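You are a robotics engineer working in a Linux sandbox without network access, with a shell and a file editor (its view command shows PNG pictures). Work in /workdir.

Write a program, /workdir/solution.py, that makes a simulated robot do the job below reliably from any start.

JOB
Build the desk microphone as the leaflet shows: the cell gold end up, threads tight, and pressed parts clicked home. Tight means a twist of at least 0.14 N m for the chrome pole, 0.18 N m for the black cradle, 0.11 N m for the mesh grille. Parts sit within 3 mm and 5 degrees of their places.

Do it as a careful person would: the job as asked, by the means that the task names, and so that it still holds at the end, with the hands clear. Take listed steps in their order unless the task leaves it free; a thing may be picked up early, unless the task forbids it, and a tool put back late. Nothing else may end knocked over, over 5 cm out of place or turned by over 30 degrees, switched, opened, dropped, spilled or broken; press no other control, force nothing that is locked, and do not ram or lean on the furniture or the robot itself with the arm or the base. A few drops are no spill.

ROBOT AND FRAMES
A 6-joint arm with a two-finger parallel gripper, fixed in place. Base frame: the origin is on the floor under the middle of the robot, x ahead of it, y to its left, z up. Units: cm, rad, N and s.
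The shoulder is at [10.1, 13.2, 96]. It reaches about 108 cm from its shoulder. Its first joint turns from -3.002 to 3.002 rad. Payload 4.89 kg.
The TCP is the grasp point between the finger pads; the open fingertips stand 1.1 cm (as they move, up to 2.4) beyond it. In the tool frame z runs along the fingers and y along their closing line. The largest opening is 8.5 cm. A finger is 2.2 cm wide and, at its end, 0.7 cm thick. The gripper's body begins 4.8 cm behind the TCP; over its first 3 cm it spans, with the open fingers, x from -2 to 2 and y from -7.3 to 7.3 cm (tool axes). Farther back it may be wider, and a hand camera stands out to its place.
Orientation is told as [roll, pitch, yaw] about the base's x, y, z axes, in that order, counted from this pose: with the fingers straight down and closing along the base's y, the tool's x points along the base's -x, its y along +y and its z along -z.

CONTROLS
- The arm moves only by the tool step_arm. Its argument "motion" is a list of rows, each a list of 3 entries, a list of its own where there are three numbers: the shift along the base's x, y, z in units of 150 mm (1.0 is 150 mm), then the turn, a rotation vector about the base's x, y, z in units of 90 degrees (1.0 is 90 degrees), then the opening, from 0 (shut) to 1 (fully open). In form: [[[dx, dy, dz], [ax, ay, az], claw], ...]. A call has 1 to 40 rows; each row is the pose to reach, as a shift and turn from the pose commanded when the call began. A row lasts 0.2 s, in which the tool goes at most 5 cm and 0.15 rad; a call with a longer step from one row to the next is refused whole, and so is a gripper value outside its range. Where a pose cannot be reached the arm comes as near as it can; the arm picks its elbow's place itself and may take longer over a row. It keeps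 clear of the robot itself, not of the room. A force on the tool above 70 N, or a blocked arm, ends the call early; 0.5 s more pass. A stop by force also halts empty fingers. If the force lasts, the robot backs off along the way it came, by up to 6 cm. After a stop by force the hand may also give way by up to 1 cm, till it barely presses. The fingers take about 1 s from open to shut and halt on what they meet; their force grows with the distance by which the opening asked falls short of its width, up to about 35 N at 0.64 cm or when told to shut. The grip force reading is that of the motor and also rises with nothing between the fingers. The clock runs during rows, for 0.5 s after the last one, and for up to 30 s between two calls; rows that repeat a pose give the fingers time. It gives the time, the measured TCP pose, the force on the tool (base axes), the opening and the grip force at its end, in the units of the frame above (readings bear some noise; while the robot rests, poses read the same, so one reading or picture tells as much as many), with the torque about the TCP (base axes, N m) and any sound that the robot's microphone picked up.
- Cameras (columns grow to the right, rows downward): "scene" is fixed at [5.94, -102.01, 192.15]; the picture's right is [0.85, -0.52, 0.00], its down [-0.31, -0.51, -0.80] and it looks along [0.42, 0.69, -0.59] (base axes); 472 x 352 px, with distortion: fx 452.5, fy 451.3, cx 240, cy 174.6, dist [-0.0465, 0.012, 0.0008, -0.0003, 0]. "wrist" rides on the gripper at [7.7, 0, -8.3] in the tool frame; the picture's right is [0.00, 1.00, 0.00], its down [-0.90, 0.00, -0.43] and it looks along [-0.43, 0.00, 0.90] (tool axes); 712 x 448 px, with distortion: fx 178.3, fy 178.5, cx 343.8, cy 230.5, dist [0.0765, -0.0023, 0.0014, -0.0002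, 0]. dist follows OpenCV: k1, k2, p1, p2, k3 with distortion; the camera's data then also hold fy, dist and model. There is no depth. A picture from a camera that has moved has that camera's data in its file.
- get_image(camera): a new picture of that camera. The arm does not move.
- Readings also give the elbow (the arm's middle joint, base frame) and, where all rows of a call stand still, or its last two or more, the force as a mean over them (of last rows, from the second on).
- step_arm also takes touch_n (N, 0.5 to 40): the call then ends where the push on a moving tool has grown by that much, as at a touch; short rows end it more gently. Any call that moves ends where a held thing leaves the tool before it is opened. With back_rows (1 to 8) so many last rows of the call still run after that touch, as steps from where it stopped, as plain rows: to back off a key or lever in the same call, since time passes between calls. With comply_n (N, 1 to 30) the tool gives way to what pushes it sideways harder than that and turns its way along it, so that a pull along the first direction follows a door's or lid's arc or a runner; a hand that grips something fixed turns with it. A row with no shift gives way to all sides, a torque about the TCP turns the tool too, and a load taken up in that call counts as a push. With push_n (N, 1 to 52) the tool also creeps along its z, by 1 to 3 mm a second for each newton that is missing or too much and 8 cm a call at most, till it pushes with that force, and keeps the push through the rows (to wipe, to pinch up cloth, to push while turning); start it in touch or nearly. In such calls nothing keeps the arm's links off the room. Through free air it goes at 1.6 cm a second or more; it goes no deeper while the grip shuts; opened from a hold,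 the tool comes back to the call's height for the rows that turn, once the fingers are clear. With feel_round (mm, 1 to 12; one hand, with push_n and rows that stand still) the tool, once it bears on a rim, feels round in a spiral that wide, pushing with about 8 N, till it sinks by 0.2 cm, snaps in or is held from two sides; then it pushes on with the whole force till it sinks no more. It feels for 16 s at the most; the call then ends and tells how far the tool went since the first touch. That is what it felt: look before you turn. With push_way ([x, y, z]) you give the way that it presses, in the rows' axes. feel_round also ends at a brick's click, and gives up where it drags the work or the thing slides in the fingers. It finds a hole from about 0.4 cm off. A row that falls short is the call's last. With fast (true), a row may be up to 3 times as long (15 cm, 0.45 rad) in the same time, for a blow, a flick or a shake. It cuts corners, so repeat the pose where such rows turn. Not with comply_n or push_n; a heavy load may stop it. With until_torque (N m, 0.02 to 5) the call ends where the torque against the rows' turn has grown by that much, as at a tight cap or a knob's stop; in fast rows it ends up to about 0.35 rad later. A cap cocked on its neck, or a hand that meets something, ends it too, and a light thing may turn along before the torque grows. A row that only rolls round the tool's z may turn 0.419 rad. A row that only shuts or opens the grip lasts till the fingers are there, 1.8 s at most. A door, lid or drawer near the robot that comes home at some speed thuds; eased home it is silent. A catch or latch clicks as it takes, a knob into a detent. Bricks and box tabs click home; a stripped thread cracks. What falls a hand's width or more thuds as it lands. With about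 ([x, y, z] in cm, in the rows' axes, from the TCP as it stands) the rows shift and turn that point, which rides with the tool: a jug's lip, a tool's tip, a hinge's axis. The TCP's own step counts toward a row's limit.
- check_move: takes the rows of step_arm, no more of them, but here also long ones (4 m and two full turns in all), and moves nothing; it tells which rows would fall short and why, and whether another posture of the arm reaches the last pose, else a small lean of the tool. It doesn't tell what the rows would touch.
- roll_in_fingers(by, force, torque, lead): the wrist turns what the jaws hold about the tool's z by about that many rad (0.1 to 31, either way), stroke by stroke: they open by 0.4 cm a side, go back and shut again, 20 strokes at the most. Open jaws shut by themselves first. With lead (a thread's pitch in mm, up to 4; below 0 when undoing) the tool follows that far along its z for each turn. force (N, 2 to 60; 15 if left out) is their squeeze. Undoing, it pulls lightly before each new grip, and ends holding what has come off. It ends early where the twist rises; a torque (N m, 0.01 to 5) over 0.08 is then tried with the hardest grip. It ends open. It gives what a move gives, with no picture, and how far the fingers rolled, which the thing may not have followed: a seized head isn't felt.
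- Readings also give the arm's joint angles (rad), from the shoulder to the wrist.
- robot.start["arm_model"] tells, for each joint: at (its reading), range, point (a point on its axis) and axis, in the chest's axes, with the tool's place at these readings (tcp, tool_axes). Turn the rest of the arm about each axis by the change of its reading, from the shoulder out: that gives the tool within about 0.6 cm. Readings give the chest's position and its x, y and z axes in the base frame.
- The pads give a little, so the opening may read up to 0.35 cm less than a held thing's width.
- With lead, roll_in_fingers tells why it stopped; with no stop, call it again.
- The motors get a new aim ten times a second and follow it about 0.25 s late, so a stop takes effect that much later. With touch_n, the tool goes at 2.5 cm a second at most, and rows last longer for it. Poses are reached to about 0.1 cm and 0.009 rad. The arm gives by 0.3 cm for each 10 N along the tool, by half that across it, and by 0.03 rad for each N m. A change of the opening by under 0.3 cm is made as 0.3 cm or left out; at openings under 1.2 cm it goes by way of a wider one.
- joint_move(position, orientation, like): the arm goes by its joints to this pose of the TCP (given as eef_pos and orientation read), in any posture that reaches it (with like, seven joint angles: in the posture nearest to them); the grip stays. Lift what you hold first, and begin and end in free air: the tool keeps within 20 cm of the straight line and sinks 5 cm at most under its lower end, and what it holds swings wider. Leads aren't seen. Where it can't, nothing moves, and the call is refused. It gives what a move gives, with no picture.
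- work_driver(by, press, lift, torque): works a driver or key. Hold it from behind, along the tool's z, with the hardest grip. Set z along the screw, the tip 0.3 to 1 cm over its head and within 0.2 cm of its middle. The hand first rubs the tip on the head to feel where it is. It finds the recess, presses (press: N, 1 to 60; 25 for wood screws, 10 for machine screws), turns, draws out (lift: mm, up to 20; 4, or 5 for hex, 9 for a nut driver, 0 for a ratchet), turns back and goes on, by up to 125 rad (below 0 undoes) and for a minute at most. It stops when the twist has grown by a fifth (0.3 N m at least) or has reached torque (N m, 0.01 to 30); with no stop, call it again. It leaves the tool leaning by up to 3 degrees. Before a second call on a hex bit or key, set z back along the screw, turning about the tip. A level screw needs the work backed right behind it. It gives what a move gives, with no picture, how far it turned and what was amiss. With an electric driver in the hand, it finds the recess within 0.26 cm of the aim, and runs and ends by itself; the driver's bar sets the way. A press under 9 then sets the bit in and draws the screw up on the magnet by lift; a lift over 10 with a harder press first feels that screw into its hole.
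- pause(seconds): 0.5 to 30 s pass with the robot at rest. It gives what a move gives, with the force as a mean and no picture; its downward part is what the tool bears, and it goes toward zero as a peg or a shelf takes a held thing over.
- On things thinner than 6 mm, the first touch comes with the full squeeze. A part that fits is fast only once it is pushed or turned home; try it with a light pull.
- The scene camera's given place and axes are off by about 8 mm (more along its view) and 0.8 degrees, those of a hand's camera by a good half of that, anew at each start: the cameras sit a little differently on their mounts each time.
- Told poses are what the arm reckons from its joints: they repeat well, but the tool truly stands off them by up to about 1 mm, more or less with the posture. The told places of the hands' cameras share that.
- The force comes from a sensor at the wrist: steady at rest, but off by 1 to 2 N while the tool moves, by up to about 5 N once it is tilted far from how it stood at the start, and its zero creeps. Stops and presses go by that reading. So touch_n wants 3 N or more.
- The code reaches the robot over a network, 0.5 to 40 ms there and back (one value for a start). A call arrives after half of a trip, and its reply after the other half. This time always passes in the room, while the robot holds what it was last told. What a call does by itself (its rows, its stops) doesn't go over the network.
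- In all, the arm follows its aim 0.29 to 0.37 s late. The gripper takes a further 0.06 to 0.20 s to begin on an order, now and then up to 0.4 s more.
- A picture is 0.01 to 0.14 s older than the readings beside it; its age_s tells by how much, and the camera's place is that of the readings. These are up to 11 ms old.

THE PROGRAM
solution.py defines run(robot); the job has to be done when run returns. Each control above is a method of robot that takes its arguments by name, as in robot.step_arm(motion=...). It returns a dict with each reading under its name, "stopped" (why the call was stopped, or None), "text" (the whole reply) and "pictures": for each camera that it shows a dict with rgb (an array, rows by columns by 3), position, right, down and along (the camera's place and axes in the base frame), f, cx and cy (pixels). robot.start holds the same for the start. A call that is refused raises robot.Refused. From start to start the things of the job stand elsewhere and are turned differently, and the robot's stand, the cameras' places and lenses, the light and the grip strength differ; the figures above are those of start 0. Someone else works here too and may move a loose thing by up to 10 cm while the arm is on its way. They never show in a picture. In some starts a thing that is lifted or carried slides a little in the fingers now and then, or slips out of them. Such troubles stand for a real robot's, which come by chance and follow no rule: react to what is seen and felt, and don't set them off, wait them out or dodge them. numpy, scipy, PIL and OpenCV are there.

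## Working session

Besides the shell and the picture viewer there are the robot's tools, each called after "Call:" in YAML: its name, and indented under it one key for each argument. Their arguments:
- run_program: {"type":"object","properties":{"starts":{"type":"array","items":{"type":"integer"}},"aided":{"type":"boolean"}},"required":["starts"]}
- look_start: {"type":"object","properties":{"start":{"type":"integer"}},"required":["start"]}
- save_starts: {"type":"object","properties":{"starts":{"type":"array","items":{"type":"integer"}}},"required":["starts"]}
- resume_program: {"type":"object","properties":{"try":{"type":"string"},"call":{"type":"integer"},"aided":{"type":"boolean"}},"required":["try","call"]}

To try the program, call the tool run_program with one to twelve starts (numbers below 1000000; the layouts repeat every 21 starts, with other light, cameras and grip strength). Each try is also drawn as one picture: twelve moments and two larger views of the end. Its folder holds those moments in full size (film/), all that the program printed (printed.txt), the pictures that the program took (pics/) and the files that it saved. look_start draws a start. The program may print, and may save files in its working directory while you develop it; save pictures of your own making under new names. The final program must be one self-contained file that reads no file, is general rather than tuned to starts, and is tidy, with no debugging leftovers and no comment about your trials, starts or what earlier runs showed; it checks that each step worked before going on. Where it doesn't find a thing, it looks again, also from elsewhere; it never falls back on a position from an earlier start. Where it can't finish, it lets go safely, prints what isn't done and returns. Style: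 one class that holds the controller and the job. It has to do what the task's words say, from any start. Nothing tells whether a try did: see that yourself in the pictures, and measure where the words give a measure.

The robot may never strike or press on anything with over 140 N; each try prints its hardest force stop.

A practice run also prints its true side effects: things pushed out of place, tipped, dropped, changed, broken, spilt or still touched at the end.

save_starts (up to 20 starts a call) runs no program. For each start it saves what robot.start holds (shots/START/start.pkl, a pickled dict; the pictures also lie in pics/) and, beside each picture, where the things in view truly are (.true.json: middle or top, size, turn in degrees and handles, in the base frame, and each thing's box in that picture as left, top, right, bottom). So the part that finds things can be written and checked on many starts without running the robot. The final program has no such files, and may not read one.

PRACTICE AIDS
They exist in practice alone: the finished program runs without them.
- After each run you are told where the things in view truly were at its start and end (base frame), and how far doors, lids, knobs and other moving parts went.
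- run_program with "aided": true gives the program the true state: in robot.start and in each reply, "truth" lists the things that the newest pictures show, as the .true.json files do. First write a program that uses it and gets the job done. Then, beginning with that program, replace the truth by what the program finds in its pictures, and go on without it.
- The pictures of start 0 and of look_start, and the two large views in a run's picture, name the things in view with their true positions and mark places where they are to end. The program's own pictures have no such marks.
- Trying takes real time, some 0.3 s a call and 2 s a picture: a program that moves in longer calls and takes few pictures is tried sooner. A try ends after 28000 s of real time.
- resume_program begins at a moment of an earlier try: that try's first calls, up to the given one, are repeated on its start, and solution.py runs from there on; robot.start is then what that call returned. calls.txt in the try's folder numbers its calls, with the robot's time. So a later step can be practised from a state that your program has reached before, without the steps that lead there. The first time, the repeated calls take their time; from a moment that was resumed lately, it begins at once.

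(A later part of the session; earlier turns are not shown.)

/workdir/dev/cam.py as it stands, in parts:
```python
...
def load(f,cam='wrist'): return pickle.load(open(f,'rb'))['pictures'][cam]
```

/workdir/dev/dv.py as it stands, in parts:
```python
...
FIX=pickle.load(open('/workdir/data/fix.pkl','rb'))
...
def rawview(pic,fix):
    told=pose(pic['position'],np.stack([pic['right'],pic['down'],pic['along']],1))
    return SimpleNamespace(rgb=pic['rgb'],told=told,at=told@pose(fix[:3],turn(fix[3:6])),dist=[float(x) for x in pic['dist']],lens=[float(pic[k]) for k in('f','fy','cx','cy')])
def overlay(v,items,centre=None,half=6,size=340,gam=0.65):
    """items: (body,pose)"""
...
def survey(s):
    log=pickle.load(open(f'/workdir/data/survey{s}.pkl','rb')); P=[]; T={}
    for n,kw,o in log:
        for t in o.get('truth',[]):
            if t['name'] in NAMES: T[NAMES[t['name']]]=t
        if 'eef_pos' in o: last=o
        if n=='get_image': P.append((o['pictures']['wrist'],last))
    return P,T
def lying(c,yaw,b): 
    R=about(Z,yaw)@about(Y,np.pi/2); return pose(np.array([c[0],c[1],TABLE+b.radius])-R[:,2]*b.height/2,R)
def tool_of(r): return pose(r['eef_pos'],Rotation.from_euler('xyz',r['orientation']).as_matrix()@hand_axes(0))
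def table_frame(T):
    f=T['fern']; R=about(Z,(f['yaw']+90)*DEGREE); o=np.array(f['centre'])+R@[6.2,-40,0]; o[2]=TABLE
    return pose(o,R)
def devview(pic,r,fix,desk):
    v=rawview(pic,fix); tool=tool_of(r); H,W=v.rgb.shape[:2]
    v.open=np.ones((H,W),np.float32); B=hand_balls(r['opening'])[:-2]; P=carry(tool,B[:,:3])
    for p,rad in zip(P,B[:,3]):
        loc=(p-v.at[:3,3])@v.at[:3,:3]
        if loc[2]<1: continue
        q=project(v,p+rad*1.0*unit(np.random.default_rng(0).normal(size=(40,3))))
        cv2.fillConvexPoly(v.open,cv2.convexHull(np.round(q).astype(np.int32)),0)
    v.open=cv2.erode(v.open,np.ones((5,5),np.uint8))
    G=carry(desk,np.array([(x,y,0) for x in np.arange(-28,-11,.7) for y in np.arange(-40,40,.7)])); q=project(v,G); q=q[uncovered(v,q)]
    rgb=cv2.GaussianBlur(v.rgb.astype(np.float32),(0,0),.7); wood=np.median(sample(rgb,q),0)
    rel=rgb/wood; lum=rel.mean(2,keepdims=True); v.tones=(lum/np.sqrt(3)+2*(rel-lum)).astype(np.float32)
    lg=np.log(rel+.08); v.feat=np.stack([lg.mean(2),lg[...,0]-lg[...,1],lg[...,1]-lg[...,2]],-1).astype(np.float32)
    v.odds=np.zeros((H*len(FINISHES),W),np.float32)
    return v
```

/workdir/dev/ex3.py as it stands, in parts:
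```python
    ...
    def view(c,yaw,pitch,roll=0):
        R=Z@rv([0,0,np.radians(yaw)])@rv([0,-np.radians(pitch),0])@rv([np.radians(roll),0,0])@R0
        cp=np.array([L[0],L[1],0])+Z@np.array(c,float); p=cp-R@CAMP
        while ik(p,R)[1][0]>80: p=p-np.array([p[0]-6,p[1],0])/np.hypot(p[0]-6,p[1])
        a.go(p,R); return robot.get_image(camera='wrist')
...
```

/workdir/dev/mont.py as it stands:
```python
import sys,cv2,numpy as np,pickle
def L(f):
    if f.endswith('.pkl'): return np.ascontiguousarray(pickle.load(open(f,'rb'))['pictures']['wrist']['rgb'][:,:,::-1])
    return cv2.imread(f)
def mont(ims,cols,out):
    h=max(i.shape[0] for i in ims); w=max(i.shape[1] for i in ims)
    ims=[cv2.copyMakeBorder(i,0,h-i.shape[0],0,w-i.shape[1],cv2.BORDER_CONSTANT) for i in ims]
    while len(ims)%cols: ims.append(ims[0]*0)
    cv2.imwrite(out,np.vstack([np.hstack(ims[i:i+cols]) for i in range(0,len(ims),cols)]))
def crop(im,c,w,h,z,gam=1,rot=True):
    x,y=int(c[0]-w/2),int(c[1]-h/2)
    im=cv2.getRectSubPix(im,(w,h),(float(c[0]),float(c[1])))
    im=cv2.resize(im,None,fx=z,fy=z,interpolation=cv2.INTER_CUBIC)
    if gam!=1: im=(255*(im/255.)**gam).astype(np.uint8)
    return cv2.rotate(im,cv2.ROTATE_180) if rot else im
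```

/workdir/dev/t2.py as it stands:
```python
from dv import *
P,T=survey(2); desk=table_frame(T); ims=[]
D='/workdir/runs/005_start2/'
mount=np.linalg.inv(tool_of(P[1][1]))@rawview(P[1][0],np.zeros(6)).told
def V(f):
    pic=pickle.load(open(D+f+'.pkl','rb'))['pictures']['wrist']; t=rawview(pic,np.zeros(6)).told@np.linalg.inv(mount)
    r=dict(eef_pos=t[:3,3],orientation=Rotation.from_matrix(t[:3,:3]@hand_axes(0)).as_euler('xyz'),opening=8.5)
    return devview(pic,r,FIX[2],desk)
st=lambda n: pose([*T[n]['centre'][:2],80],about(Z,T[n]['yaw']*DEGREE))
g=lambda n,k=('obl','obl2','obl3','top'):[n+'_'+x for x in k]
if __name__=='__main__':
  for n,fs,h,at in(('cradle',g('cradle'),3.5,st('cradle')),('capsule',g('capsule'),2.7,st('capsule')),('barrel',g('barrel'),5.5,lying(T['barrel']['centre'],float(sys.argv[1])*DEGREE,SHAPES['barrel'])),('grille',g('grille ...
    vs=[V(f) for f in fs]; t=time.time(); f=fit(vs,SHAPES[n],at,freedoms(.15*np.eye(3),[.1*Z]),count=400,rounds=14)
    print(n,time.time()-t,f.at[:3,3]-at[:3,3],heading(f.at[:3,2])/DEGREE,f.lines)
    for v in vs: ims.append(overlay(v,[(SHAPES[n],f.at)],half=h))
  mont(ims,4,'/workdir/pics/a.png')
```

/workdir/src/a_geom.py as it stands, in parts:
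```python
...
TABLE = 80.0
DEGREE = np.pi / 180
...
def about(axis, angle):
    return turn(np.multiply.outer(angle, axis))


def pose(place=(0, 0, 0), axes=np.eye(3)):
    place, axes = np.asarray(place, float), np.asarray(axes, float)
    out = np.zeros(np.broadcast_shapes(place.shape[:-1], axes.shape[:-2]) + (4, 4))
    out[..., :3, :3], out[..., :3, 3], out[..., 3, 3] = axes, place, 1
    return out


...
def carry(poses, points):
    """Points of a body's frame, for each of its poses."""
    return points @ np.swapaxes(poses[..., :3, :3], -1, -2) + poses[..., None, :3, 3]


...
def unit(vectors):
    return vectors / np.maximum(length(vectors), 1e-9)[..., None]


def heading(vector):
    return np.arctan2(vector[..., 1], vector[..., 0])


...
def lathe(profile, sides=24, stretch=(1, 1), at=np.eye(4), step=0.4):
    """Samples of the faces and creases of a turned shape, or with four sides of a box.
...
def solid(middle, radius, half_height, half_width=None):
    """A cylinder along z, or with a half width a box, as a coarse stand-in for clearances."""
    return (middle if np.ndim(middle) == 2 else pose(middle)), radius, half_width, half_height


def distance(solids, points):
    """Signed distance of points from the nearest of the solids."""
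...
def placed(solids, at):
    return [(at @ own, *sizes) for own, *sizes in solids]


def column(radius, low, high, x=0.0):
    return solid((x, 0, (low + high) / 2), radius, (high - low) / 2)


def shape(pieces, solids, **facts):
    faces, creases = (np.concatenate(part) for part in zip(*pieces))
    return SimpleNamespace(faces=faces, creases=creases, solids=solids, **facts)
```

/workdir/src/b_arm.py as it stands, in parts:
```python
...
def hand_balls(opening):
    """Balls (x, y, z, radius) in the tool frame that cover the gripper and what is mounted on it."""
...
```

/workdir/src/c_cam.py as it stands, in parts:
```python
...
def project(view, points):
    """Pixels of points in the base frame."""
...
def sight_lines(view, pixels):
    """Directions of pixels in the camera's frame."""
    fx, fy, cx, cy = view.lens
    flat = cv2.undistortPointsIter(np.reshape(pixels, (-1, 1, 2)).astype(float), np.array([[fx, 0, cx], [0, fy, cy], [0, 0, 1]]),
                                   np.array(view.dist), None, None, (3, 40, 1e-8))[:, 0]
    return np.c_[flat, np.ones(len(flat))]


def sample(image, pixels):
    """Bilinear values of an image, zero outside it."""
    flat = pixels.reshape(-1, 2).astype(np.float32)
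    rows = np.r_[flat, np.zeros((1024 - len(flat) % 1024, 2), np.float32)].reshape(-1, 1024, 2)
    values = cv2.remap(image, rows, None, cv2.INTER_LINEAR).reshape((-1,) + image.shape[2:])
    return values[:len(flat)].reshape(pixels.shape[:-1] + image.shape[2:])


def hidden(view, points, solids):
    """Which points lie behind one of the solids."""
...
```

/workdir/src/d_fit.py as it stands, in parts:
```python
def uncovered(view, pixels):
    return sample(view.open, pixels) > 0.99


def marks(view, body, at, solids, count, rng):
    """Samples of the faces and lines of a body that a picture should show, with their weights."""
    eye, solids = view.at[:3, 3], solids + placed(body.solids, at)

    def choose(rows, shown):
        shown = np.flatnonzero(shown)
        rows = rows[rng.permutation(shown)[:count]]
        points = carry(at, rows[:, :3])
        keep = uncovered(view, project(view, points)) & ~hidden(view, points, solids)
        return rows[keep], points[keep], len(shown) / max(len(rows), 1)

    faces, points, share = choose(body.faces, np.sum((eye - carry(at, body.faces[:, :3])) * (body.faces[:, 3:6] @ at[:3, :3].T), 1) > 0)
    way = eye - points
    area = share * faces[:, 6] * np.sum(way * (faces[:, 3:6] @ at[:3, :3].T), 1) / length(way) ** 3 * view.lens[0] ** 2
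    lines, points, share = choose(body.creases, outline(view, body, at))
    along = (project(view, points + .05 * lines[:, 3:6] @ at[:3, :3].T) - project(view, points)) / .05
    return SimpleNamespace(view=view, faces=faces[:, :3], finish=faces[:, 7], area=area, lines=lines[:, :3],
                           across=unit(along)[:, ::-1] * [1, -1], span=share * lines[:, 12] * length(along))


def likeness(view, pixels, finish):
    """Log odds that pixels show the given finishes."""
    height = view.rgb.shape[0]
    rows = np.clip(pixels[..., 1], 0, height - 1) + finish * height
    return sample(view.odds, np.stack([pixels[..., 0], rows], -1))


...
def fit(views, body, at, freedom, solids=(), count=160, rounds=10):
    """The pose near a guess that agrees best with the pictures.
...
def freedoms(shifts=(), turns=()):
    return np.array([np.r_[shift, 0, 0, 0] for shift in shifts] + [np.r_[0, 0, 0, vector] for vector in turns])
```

View /workdir/pics/a.png

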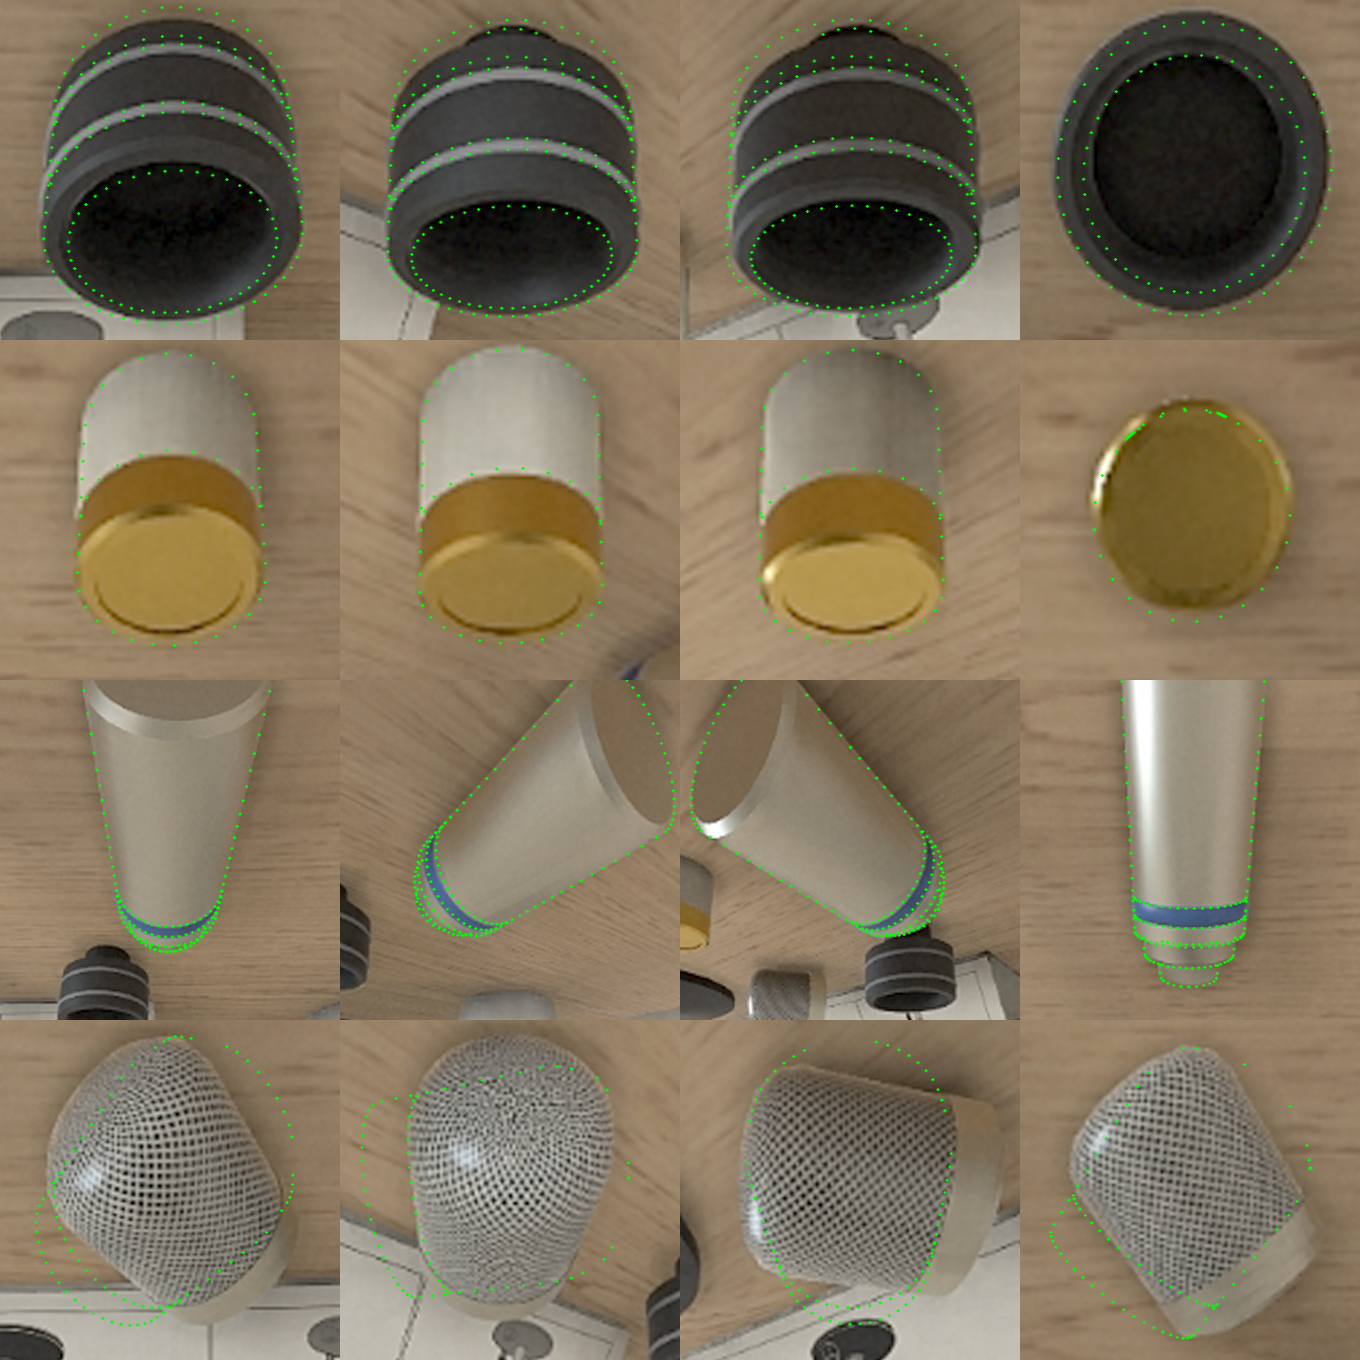

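```bash
cd /workdir; cat > src/b_shapes.py <<'E'


# ---------------------------------------------------------------- the things

FINISHES = ['wood', 'black', 'chrome', 'mesh', 'satin', 'white', 'red', 'green', 'gold', 'blue', 'dark', 'grey',
            'oak', 'paper', 'leaf', 'any']


def turned(profile, solids, **facts):
    return shape([lathe(profile)], solids, radius=max(band[0] for band in profile), height=profile[-1][1], **facts)


SOCKET = np.array([5.45, 0.0, 0.0])
DISC = pose((0, 0, 18.7), about(Y, np.pi / 2))
SHEET = pose((-9.65, 0, 0), about(Y, 0.468))
SHAPES = {
    'base': shape([lathe([(0, 0, 'black'), (7, 0, 'black'), (7, .6, 'black'), (2.2, 1.5, 'black'), (1.4, 2.2, 'black'),
                          (.5, 2.2, 'chrome'), (.5, 3.4, 'chrome'), (0, 3.4, 'chrome')], 48),
                   lathe([(.88, .9, 'black'), (.88, 3, 'black'), (.4, 3, 'dark'), (0, 3, 'dark')], 4, at=pose(SOCKET), step=.2)],
                  [column(7, 0, .9), column(2.2, 0, 2.2), column(.5, 0, 3.4), solid(SOCKET + 1.5 * Z, .9, 1.5, .9)],
                  radius=7, height=3.4),
    'pole': turned([(0, 0, 'any'), (1.1, 0, 'chrome'), (1.1, 6, 'chrome'), (.5, 6, 'chrome'), (.5, 7.9, 'chrome'),
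                    (0, 7.9, 'chrome')], [column(1.1, 0, 6), column(.5, 6, 7.9)]),
    'ring': turned([(0, 0, 'any'), (.55, 0, 'red'), (1.6, 0, 'red'), (1.6, .9, 'red'), (.55, .9, 'any'), (0, .9, 'any')],
                   [column(1.6, 0, .9)]),
    'cradle': turned([(0, 0, 'black'), (1.2, 0, 'black'), (1.2, 1.4, 'black'), (2.4, 1.4, 'black'), (2.4, 2.05, 'grey'),
                      (2.4, 2.25, 'black'), (2.4, 3.3, 'grey'), (2.4, 3.5, 'black'), (2.4, 4.05, 'black'),
                      (2.28, 4.2, 'black'), (2.03, 4.2, 'dark'), (0, 4.2, 'dark')],
                     [column(1.2, 0, 1.4), column(2.4, 1.4, 4.2)]),
    'barrel': turned([(0, 0, 'satin'), (1.65, 0, 'satin'), (1.9, .25, 'satin'), (1.9, 5.7, 'blue'), (1.9, 6.3, 'satin'),
                      (1.9, 6.9, 'satin'), (1.6, 6.9, 'satin'), (1.6, 7.7, 'satin'), (1.05, 7.7, 'satin'),
                      (1.05, 8.6, 'satin'), (.75, 8.6, 'any'), (0, 8.6, 'any')],
                     [column(1.9, 0, 6.9), column(1.6, 6.9, 7.7), column(1.05, 7.7, 8.6)]),
    'cell': turned([(0, 0, 'any'), (.7, 0, 'green'), (.7, 3.4, 'gold'), (.7, 4.85, 'gold'), (0, 5, 'gold')],
                   [column(.7, 0, 5)]),
    'capsule': turned([(0, 0, 'any'), (1.4, 0, 'white'), (1.4, 1.9, 'gold'), (1.4, 2.8, 'gold'), (1.25, 2.95, 'gold'),
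                       (0, 3, 'gold')], [column(1.4, 0, 3)]),
    'grille': turned([(0, 0, 'dark'), (1.65, 0, 'satin'), (2.1, 0, 'satin'), (2.1, 1, 'mesh'), (2.15, 2, 'mesh'), (2.15, 4.2, 'mesh'),
                      (1.9, 4.75, 'mesh'), (1.2, 5.15, 'mesh'), (0, 5.3, 'mesh')], [column(2.15, 0, 4.6), column(1.5, 4.6, 5.3)]),
    'shield': shape([lathe([(0, 0, 'chrome'), (.35, 0, 'chrome'), (.35, 1.4, 'chrome')], 4, step=.2),
                     lathe([(.35, 1.4, 'black'), (.8, 1.4, 'black'), (.8, 4.9, 'black'), (.3, 4.9, 'black'), (.3, 14.7, 'black')]),
                     lathe([(0, -.38, 'black'), (4, -.38, 'black'), (4, .38, 'black'), (0, .38, 'black')], 48, at=DISC)],
                    [column(.5, 0, 1.4), column(.8, 1.4, 4.9), column(.3, 4.9, 14.7), solid(DISC, 4, .4)],
                    radius=.8, height=22.7),
    'block': shape([lathe([(1, 0, 'oak'), (1, 2.2, 'oak'), (0, 2.2, 'oak')], 4, (7.5, 2.2))],
                   [solid(1.1 * Z, 7.5, 1.1, 2.2)], radius=7.8, height=2.2),
    'leaflet': shape([lathe([(1, 0, 'paper'), (1, 29.7, 'paper'), (0, 29.7, 'paper')], 4, (.05, 21), SHEET, 1.5)],
                     [solid(SHEET @ pose((10, 0, 9.85)), 10, 20, 21)], radius=21, height=26.5),
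    'pen pot': shape([lathe([(4, 0, 'black'), (4, 10, 'any'), (0, 10, 'any')], step=1)],
                     [column(4.1, 0, 10), column(4.8, 10, 17.7)], radius=4, height=10),
    'fern': shape([lathe([(5, 0, 'white'), (6, 9, 'leaf'), (8, 16, 'leaf'), (0, 20, 'leaf')], step=1)],
                  [column(6.5, 0, 10), column(13, 8, 24)], radius=6, height=20),
}
E
cd dev; cat > t4.py <<'E'
from t2 import *
ims=[]
for n,fs,h,d in(('grille',g('grille'),4,-145),):
    vs=[V(f) for f in fs]; best=None
    at=lying(T[n]['centre'],d*DEGREE,SHAPES[n]); at[2,3]-=.25
    f=fit(vs,SHAPES[n],at,freedoms(.15*np.eye(3),[.1*Z]),count=400,rounds=12)
    print(n,carry(f.at,np.array([[0,0,SHAPES[n].height/2]]))-T[n]['centre'],heading(f.at[:3,2])/DEGREE,T[n]['yaw'],f.lines)
    for v in vs: ims.append(overlay(v,[(SHAPES[n],f.at)],half=h))
vs=[devview(p,r,FIX[2],desk) for p,r in P[1:]]
for k,t in T.items():
    if k in('leaflet','pens','fern','block'): print(k,t)
L=pose([*T['leaflet']['centre'][:2],80],about(Z,(T['leaflet']['yaw']+90)*DEGREE))
for k in(0,2,3,5): ims.append(overlay(vs[k],[(SHAPES['leaflet'],L)],half=30))
for k in(0,1,2,7): ims.append(overlay(vs[k],[(SHAPES['fern'],st('fern'))],half=18))
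for k in(3,4,5,6): ims.append(overlay(vs[k],[(SHAPES['pen pot'],desk@pose((.8,-28,0)))],half=12))
mont(ims,4,'/workdir/pics/a.png')
E
python t4.py
```

```text
grille [[-0.07  0.03 -0.27]] -143.9472707589485 -109.0 0.4399506939756856
leaflet {'name': 'leaflet', 'centre': [99.6, 10.7, 93.3], 'size': [42.0, 19.3, 26.5], 'yaw': -88.0, 'tilt': 0, 'foot_top_z': [80.0, 106.5]}
block {'name': 'oak parts block', 'centre': [76.5, -17.4, 81.1], 'size': [15.0, 4.4, 2.2], 'yaw': -90.0, 'tilt': 0, 'foot_top_z': [80.0, 82.2]}
fern {'name': 'fern', 'centre': [93.0, 48.0, 91.9], 'size': [23.5, 23.5, 23.8], 'yaw': -90.0, 'tilt': 0, 'foot_top_z': [80.0, 103.8]}
```

View /workdir/pics/a.png

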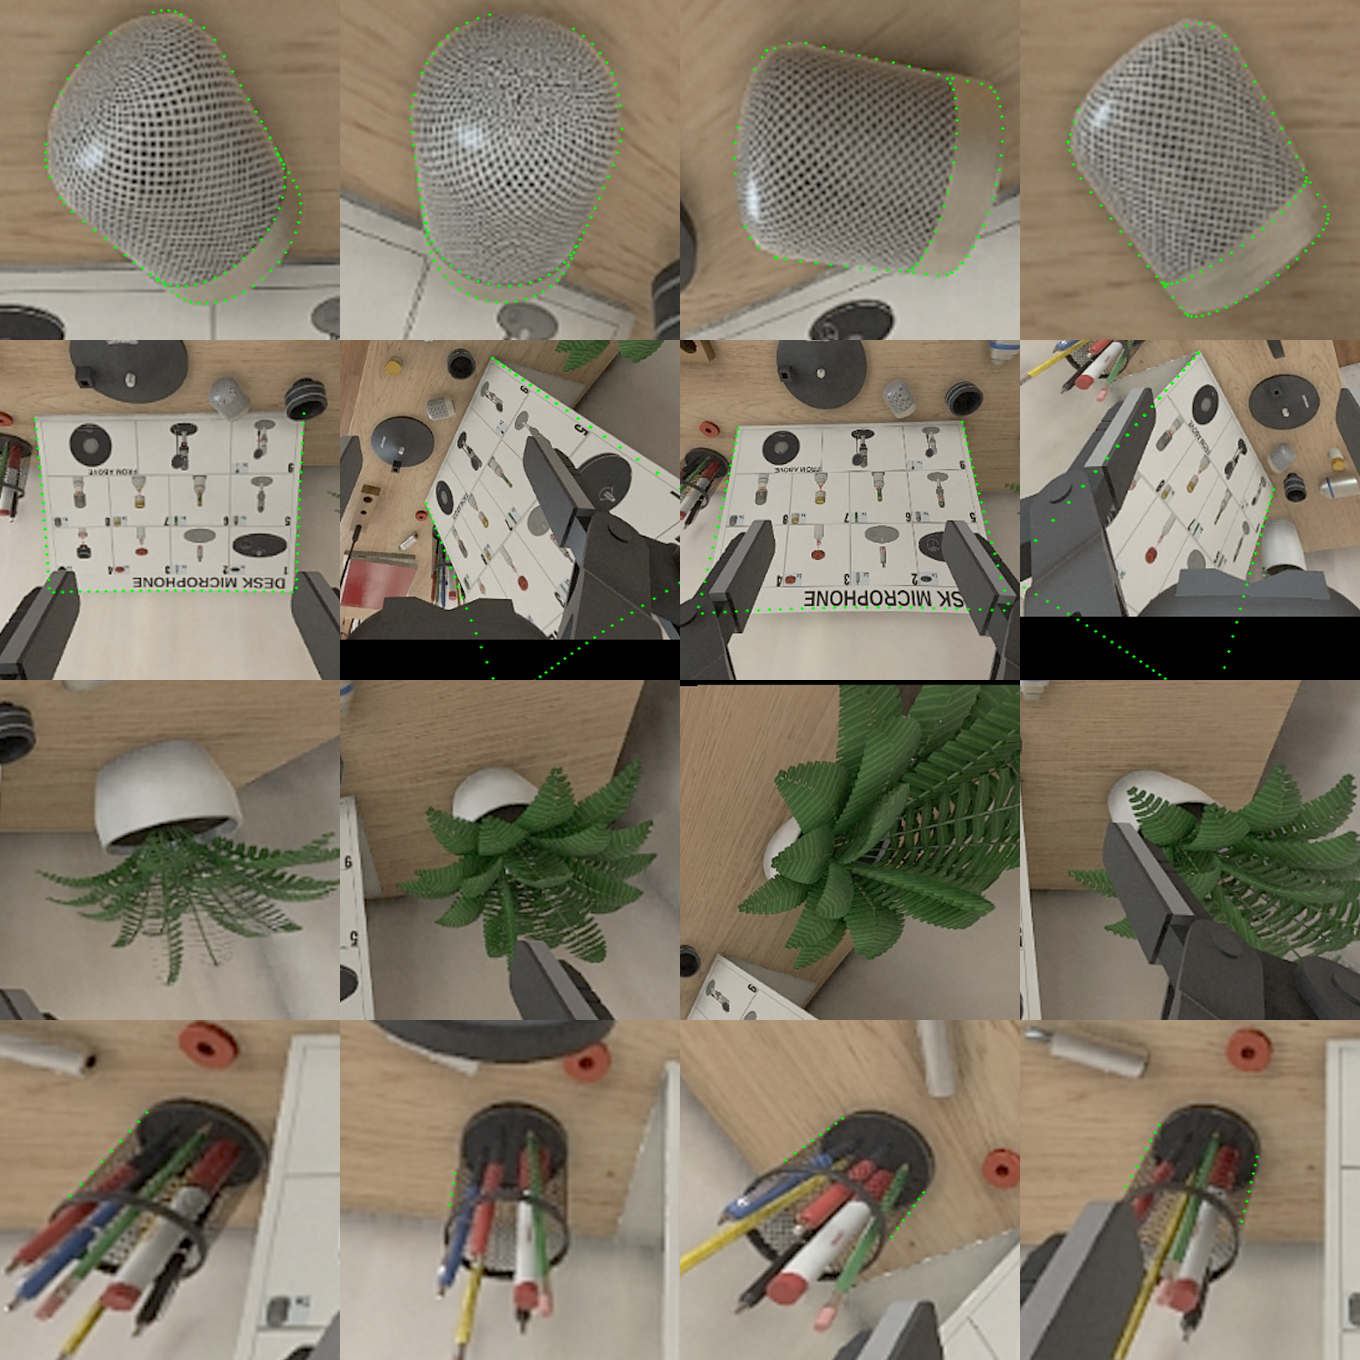

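```bash
cd /workdir/dev; cat > t5.py <<'E'
from dv import *
for s in range(21):
    P,T=survey(s); desk=table_frame(T); out=[]
    for p,r in (P[0],P[4]):
        v=devview(p,r,FIX[s],desk)
        G=carry(desk,np.array([(x,y,0) for x in np.arange(-28,-11,.7) for y in np.arange(-40,40,.7)])); q=project(v,G); q=q[uncovered(v,q)]
        w=np.median(sample(v.rgb.astype(np.float32),q),0); out.append([w.mean(),w[0]/w[1],w[1]/w[2]])
    sc=pickle.load(open(f'../data/survey{s}.pkl','rb'))[0][2]['pictures']['scene']; aim=sc['position']+(83-sc['position'][2])/sc['along'][2]*sc['along']
    L=pose([*T['leaflet']['centre'][:2],80],about(Z,(T['leaflet']['yaw']+90)*DEGREE))
    print(s,np.array(out).ravel(),'aim in leaflet frame',carry(np.linalg.inv(L),aim[None])[0],'yaw-bearing',round(T['leaflet']['yaw']+90-heading(aim-SHOULDER)/DEGREE))
E
python t5.py
```

```text
0 [95.59  1.27  1.38 86.2   1.27  1.39] aim in leaflet frame [-16.32   4.87   3.  ] yaw-bearing -16
1 [75.2   1.28  1.32 74.09  1.29  1.32] aim in leaflet frame [-24.07   0.29   3.  ] yaw-bearing -10
2 [82.61  1.29  1.44 78.54  1.29  1.44] aim in leaflet frame [-19.75   1.35   3.  ] yaw-bearing -7
3 [88.43  1.33  1.39 83.47  1.34  1.4 ] aim in leaflet frame [-16.39 -27.45   3.  ] yaw-bearing 7
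4 [88.02  1.26  1.44 79.89  1.28  1.46] aim in leaflet frame [-19.19  -6.63   3.  ] yaw-bearing -8
5 [84.94  1.35  1.48 86.09  1.35  1.47] aim in leaflet frame [-21.98  -3.94   3.  ] yaw-bearing -14
6 [100.37   1.21   1.27  94.15   1.2    1.28] aim in leaflet frame [-4.55  7.7   3.  ] yaw-bearing -20
7 [69.81  1.24  1.29 83.33  1.24  1.28] aim in leaflet frame [-23.53 -10.61   3.  ] yaw-bearing -4
8 [94.84  1.34  1.47 94.17  1.34  1.47] aim in leaflet frame [-26.4  -16.87   3.  ] yaw-bearing 6
9 [92.73  1.22  1.37 97.32  1.22  1.37] aim in leaflet frame [-30.51  -5.02   3.  ] yaw-bearing -11
10 [87.66  1.34  1.4  77.54  1.35  1.41] aim in leaflet frame [-24.43 -15.89   3.  ] yaw-bearing -2
11 [101.54   1.25   1.3   82.69   1.26   1.31] aim in leaflet frame [-24.85  -5.15   3.  ] yaw-bearing -6
12 [90.44  1.06  1.18 87.02  1.06  1.17] aim in leaflet frame [-29.74  -0.63   3.  ] yaw-bearing -11
13 [71.71  1.32  1.46 71.99  1.32  1.46] aim in leaflet frame [-28.2   -3.13   3.  ] yaw-bearing -18
14 [86.96  1.28  1.37 75.23  1.29  1.39] aim in leaflet frame [-11.09   9.06   3.  ] yaw-bearing -14
15 [93.9   1.29  1.38 99.35  1.3   1.37] aim in leaflet frame [-16.67 -14.73   3.  ] yaw-bearing 1
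16 [89.92  1.22  1.36 99.32  1.22  1.36] aim in leaflet frame [-21.51  18.59   3.  ] yaw-bearing -18
17 [96.53  1.24  1.35 89.71  1.25  1.35] aim in leaflet frame [-29.57  -9.96   3.  ] yaw-bearing -6
18 [124.27   1.31   1.42 106.97   1.32   1.43] aim in leaflet frame [-26.51  -5.7    3.  ] yaw-bearing -7
19 [82.68  1.28  1.31 86.19  1.29  1.31] aim in leaflet frame [-23.11  -6.95   3.  ] yaw-bearing -4
20 [86.88  1.34  1.44 92.05  1.34  1.43] aim in leaflet frame [-29.12  -6.3    3.  ] yaw-bearing -10
```

```bash
cd /workdir; python - <<'E'
p='src/b_shapes.py'; s=open(p).read()
s=s.replace("""FINISHES = ['wood', 'black', 'chrome', 'mesh', 'satin', 'white', 'red', 'green', 'gold', 'blue', 'dark', 'grey',
            'oak', 'paper', 'leaf', 'any']
""","""# Mean and spread of each finish's brightness, warmth and greenness, in logs relative to the wooden top.
LOOKS = {
@@LOOKS
}
FINISHES = list(LOOKS)
""".replace('@@LOOKS','\n'.join("    '%s': (0, 0, 0, 1, 1, 1),"%k for k in ['wood', 'black', 'chrome', 'mesh', 'satin', 'white', 'red', 'green', 'gold', 'blue', 'dark', 'grey','oak', 'paper', 'leaf', 'any'])))
i=s.index("    'pen pot'")
s=s[:i]+"""    'pen pot': shape([lathe([(4, .3, 'black'), (0, .3, 'black')], step=.7)], [column(4, 0, .3)],
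                     radius=4, height=.3, fringe=[column(4.2, 0, 10), column(4.8, 10, 17.7)]),
    'fern': shape([lathe([(4.3, 0, 'white'), (5.6, 4, 'white'), (5.8, 8, 'leaf'), (0, 16, 'leaf')], step=1)],
                  [column(4.3, 0, 8)], radius=6, height=16, fringe=[column(6.5, 0, 9), column(13, 8, 24)]),
}
"""
open(p,'w').write(s)
p='src/a_geom.py'; s=open(p).read()
s=s.replace("""def shape(pieces, solids, **facts):
    faces, creases = (np.concatenate(part) for part in zip(*pieces))
    return SimpleNamespace(faces=faces, creases=creases, solids=solids, **facts)""","""def shape(pieces, solids, radius, height, fringe=()):
    \"\"\"A thing's model. Its fringe, such as leaves, hides little but has to be kept clear of.\"\"\"
    faces, creases = (np.concatenate(part) for part in zip(*pieces))
    return SimpleNamespace(faces=faces, creases=creases, solids=solids, bulk=solids + list(fringe), radius=radius, height=height)""")
open(p,'w').write(s)
p='src/b_shapes.py'; s=open(p).read()
s=s.replace("def turned(profile, solids, **facts):\n    return shape([lathe(profile)], solids, radius=max(band[0] for band in profile), height=profile[-1][1], **facts)","def turned(profile, solids):\n    return shape([lathe(profile)], solids, max(band[0] for band in profile), profile[-1][1])")
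open(p,'w').write(s)
E
cat >> src/c_cam.py <<'E'


def on_table(view, pixels):
    way = sight_lines(view, pixels) @ view.at[:3, :3].T
    return view.at[:3, 3] + way * ((TABLE - view.at[2, 3]) / np.minimum(way[:, 2], -1e-3))[:, None]


def mask_hand(view, margin):
    """Marks the pixels that the gripper leaves open."""
    view.open = np.ones(view.rgb.shape[:2], np.float32)
    corners = unit(np.array([way for way in product((-1, 0, 1), repeat=3) if any(way)], float))
    balls = hand_balls(view.opening)[:-2]
    for pixels in project(view, carry(view.tool, balls[:, None, :3] + corners * (balls[:, 3, None, None] + margin))):
        cv2.fillConvexPoly(view.open, cv2.convexHull(np.round(pixels).astype(np.int32)), 0)


def develop(view, is_top):
    """Expresses a picture's colours relative to the wooden top, which cancels exposure and colour cast."""
    rgb = cv2.GaussianBlur(view.rgb.astype(np.float32), (0, 0), 0.7)
    pixels = np.mgrid[4:rgb.shape[1]:8, 4:rgb.shape[0]:8].reshape(2, -1).T
    seen = sample(rgb, pixels)
    wooden = uncovered(view, pixels) & (seen[:, 0] > 1.15 * seen[:, 2]) & (seen[:, 0] < 1.55 * seen[:, 1]) & (seen[:, 0] > 45)
    top = wooden & is_top(on_table(view, pixels))
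    rgb /= np.median(seen[next((choice for choice in (top, wooden) if choice.sum() > 30), slice(None))], 0) + 1e-3
    grey = rgb.mean(2, keepdims=True)
    view.tones = grey / np.float32(np.sqrt(3)) + 2 * (rgb - grey)
    colours = np.log(rgb + .08) - np.float32(np.log(1.08))
    colours = colours @ np.float32([[1 / 3, 1, -.5], [1 / 3, 0, 1], [1 / 3, -1, -.5]])
    small = cv2.resize(colours, None, fx=.5, fy=.5, interpolation=cv2.INTER_AREA)
    usual = sum((.7 if name == 'wood' else .3 / len(LOOKS)) * np.exp(log_chance(small, k)) for k, name in enumerate(LOOKS))
    view.colours = np.dstack([colours, cv2.resize(np.log(usual), colours.shape[1::-1])]).astype(np.float32)


def log_chance(colours, finish):
    look = np.float32(list(LOOKS.values()))[finish]
    off = (colours - look[..., :3]) / look[..., 3:]
    return -4 * np.log1p(np.einsum('...i,...i->...', off, off) / 5) - np.log(look[..., 3:].prod(-1))
E
python - <<'E'
p='/workdir/src/c_cam.py'; s=open(p).read()
s=s.replace("""    small = cv2.resize(colours, None, fx=.5, fy=.5, interpolation=cv2.INTER_AREA)
    usual = sum((.7 if name == 'wood' else .3 / len(LOOKS)) * np.exp(log_chance(small, k)) for k, name in enumerate(LOOKS))
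    view.colours = np.dstack([colours, cv2.resize(np.log(usual), colours.shape[1::-1])]).astype(np.float32)
""","""    usual = sum((.7 if name == 'wood' else .3 / len(LOOKS)) * np.exp(log_chance(colours, k)) for k, name in enumerate(LOOKS))
    view.colours = np.dstack([colours, np.log(usual)])
""")
open(p,'w').write(s)
p='/workdir/src/d_fit.py'; s=open(p).read()
s=s.replace("""    height = view.rgb.shape[0]
    rows = np.clip(pixels[..., 1], 0, height - 1) + finish * height
    return sample(view.odds, np.stack([pixels[..., 0], rows], -1))
""","""    seen = sample(view.colours, pixels)
    return np.clip(log_chance(seen[..., :3], finish) - seen[..., 3], -3, 3) * (finish != FINISHES.index('any'))
""").replace("finish=faces[:, 7],","finish=faces[:, 7].astype(int),")
open(p,'w').write(s)
p='/workdir/dev/dv.py'; s=open(p).read()
s=s[:s.index("def devview")]+'''def devview(pic,r,fix,desk):
    v=rawview(pic,fix); v.tool=tool_of(r); v.opening=r['opening']; mask_hand(v,.15); inv=np.linalg.inv(desk)
    def top(p):
        q=carry(inv,p); return (q[:,0]>-29)&(q[:,0]<-10)&(np.abs(q[:,1])<45)
    develop(v,top); return v
def upright(t,dy=0): return pose([*t['centre'][:2],t['foot_top_z'][0]],about(Z,(t['yaw']+dy)*DEGREE))
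'''
open(p,'w').write(s)
E
cd dev; cat > learn.py <<'E'
"""true poses (direction by fit) and colour statistics"""
from dv import *
import os,re
def poses(s,V,T,old):
    out={}
    for n,t in T.items():
        if n=='pens': continue
        b=SHAPES[n]
        if n=='leaflet': out[n]=upright(t,90)
        elif t['tilt']<20: out[n]=upright(t)
        elif old: out[n]=old[n]
    desk=table_frame(T); out['pen pot']=desk@pose((.8,-28,0))
    for n,t in T.items():
        if n in SHAPES and n not in out:
            b=SHAPES[n]; sol=[x for k,a in out.items() for x in placed(SHAPES[k].solids,a)]
            c=[fit(V,b,lying(t['centre'],d*DEGREE,b),freedoms(.08*np.eye(3),[.25*Z]),sol,count=100,rounds=6) for d in range(0,360,30)]
            out[n]=max(c,key=lambda f:f.score).at
    return out
if __name__=='__main__':
    S={k:[] for k in FINISHES}; rng=np.random.default_rng(0); W={}
    old=pickle.load(open('../data/poses.pkl','rb')) if len(sys.argv)>1 and sys.argv[1]=='keep' else None
    for s in range(21):
        P,T=survey(s); desk=table_frame(T); V=[devview(p,r,FIX[s],desk) for p,r in P[1:]]
        if len(sys.argv)>1 and sys.argv[1]=='first': A={n:(upright(t,90 if n=='leaflet' else 0)) for n,t in T.items() if n in SHAPES and t['tilt']<20}
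        else: A=poses(s,V[1:],T,old and old[s])
        W[s]=A
        for n,at in A.items():
            sol=[x for k,a in A.items() if k!=n for x in placed(SHAPES[k].solids,a)]
            for v in V:
                m=marks(v,SHAPES[n],at,sol,200,rng)
                if len(m.area)==0: continue
                c=sample(v.colours,project(v,carry(at,m.faces)))[:,:3]
                for k,f in enumerate(FINISHES):
                    i=m.finish==k
                    if i.any() and not(n=='pen pot'): S[f].append(np.c_[c[i],np.minimum(m.area[i],8)])
        sol=[x for k,a in A.items() for x in placed(SHAPES[k].bulk,a)]
        G=carry(desk,np.c_[rng.uniform(-29,-10,500),rng.uniform(-40,45,500),np.zeros(500)]); G=G[distance(sol,G)>.4]
        for v in V:
            g=G[uncovered(v,project(v,G))&~hidden(v,G,sol)]; S['wood'].append(np.c_[sample(v.colours,project(v,g))[:,:3],np.ones(len(g))])
    pickle.dump(W,open('../data/poses.pkl','wb')); pickle.dump(S,open('../data/looks.pkl','wb'))
    lines=[]
    for f in FINISHES:
        if not S[f] or f=='any': m,sd={'mesh':((0,-.5,0),(.3,.15,.05)),'satin':((.2,-.3,0),(.3,.2,.05)),'blue':((-.1,-1.3,0),(.3,.4,.1))}.get(f,((-.3,-.3,0),(.7,.6,.3)))
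        else:
            D=np.concatenate(S[f]); x,w0=D[:,:3],D[:,3]; m=np.median(x,0); sd=x.std(0)
            for _ in range(30):
                w=w0*8/(5+(((x-m)/sd)**2).sum(1)); m=w@x/w.sum(); sd=np.sqrt(w@(x-m)**2/w0.sum())
            sd=np.hypot(sd,[.04,.025,.012])
        lines.append("    '%s': (%s),"%(f,', '.join('%.2f'%a for a in(*m,*sd[:2]))+', %.3f'%sd[2])); print(lines[-1])
    t=open('../src/b_shapes.py').read(); t=re.sub(r"LOOKS = \{\n.*?\n\}",lambda _:"LOOKS = {\n"+'\n'.join(lines)+"\n}",t,1,re.S); open('../src/b_shapes.py','w').write(t)
E
time python learn.py first; time python learn.py
```

```text
    'wood': (0.00, -0.01, 0.00, 0.12, 0.05, 0.015),
    'black': (-0.83, -0.38, -0.03, 0.21, 0.11, 0.020),
    'chrome': (0.03, -0.42, -0.03, 0.20, 0.04, 0.014),
    'mesh': (-0.08, -0.40, -0.02, 0.16, 0.08, 0.014),
    'satin': (-0.25, -0.14, 0.01, 0.16, 0.14, 0.025),
    'white': (0.32, -0.45, -0.02, 0.27, 0.09, 0.016),
    'red': (-0.47, 0.57, -0.25, 0.14, 0.13, 0.059),
    'green': (-0.65, -0.10, 0.32, 0.28, 0.18, 0.132),
    'gold': (-0.22, 0.56, 0.23, 0.15, 0.18, 0.067),
    'blue': (-0.20, -0.60, -0.12, 0.13, 0.27, 0.040),
    'dark': (-1.88, -0.16, -0.02, 0.33, 0.11, 0.034),
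    'grey': (-0.56, -0.40, -0.04, 0.20, 0.11, 0.017),
    'oak': (-0.27, 0.17, 0.03, 0.18, 0.08, 0.020),
    'paper': (0.49, -0.45, -0.02, 0.21, 0.04, 0.013),
    'leaf': (-0.98, -0.20, 0.40, 0.43, 0.12, 0.208),
    'any': (-0.30, -0.30, 0.00, 0.70, 0.60, 0.300),
    'wood': (0.01, -0.01, 0.00, 0.12, 0.04, 0.014),
    'black': (-0.83, -0.38, -0.03, 0.21, 0.11, 0.020),
    'chrome': (0.09, -0.33, -0.02, 0.21, 0.09, 0.015),
    'mesh': (-0.08, -0.39, -0.02, 0.14, 0.08, 0.014),
    'satin': (-0.00, -0.23, 0.00, 0.18, 0.09, 0.017),
    'white': (0.32, -0.45, -0.02, 0.27, 0.09, 0.016),
    'red': (-0.47, 0.57, -0.25, 0.14, 0.13, 0.059),
    'green': (-0.65, -0.10, 0.32, 0.28, 0.18, 0.132),
    'gold': (-0.22, 0.56, 0.23, 0.15, 0.18, 0.067),
    'blue': (-0.22, -0.75, -0.11, 0.13, 0.20, 0.025),
    'dark': (-1.83, -0.16, -0.01, 0.38, 0.12, 0.037),
    'grey': (-0.56, -0.40, -0.04, 0.20, 0.11, 0.017),
    'oak': (-0.27, 0.17, 0.03, 0.17, 0.08, 0.020),
    'paper': (0.49, -0.45, -0.02, 0.21, 0.04, 0.013),
    'leaf': (-0.97, -0.20, 0.40, 0.44, 0.13, 0.210),
    'any': (-0.30, -0.30, 0.00, 0.70, 0.60, 0.300),/workdir/dev/learn.py:50: DeprecationWarning: 'count' is passed as positional argument
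  t=open('../src/b_shapes.py').read(); t=re.sub(r"LOOKS = \{\n.*?\n\}",lambda _:"LOOKS = {\n"+'\n'.join(lines)+"\n}",t,1,re.S); open('../src/b_shapes.py','w').write(t)

real	0m37.411s
user	0m36.975s
sys	0m0.584s
/workdir/dev/learn.py:50: DeprecationWarning: 'count' is passed as positional argument
  t=open('../src/b_shapes.py').read(); t=re.sub(r"LOOKS = \{\n.*?\n\}",lambda _:"LOOKS = {\n"+'\n'.join(lines)+"\n}",t,1,re.S); open('../src/b_shapes.py','w').write(t)

real	3m11.681s
user	3m10.933s
sys	0m0.660s
```

```bash
cd /workdir/dev; cat > t6.py <<'E'
from dv import *
W=pickle.load(open('../data/poses.pkl','rb')); ims=[]
for s in range(21):
    P,T=survey(s); V=[rawview(p,FIX[s]) for p,r in P]
    for n in('pole','barrel','grille'):
        v=V[7 if n=='pole' else 8]; ims.append(overlay(v,[(SHAPES[n],W[s][n])],half=6,size=165))
        if n=='pole': cv2.putText(ims[-1],str(s),(3,14),0,.5,(0,0,255),2)
mont(ims,9,'/workdir/pics/a.png')
E
python t6.py
```

```text
(no output)
```

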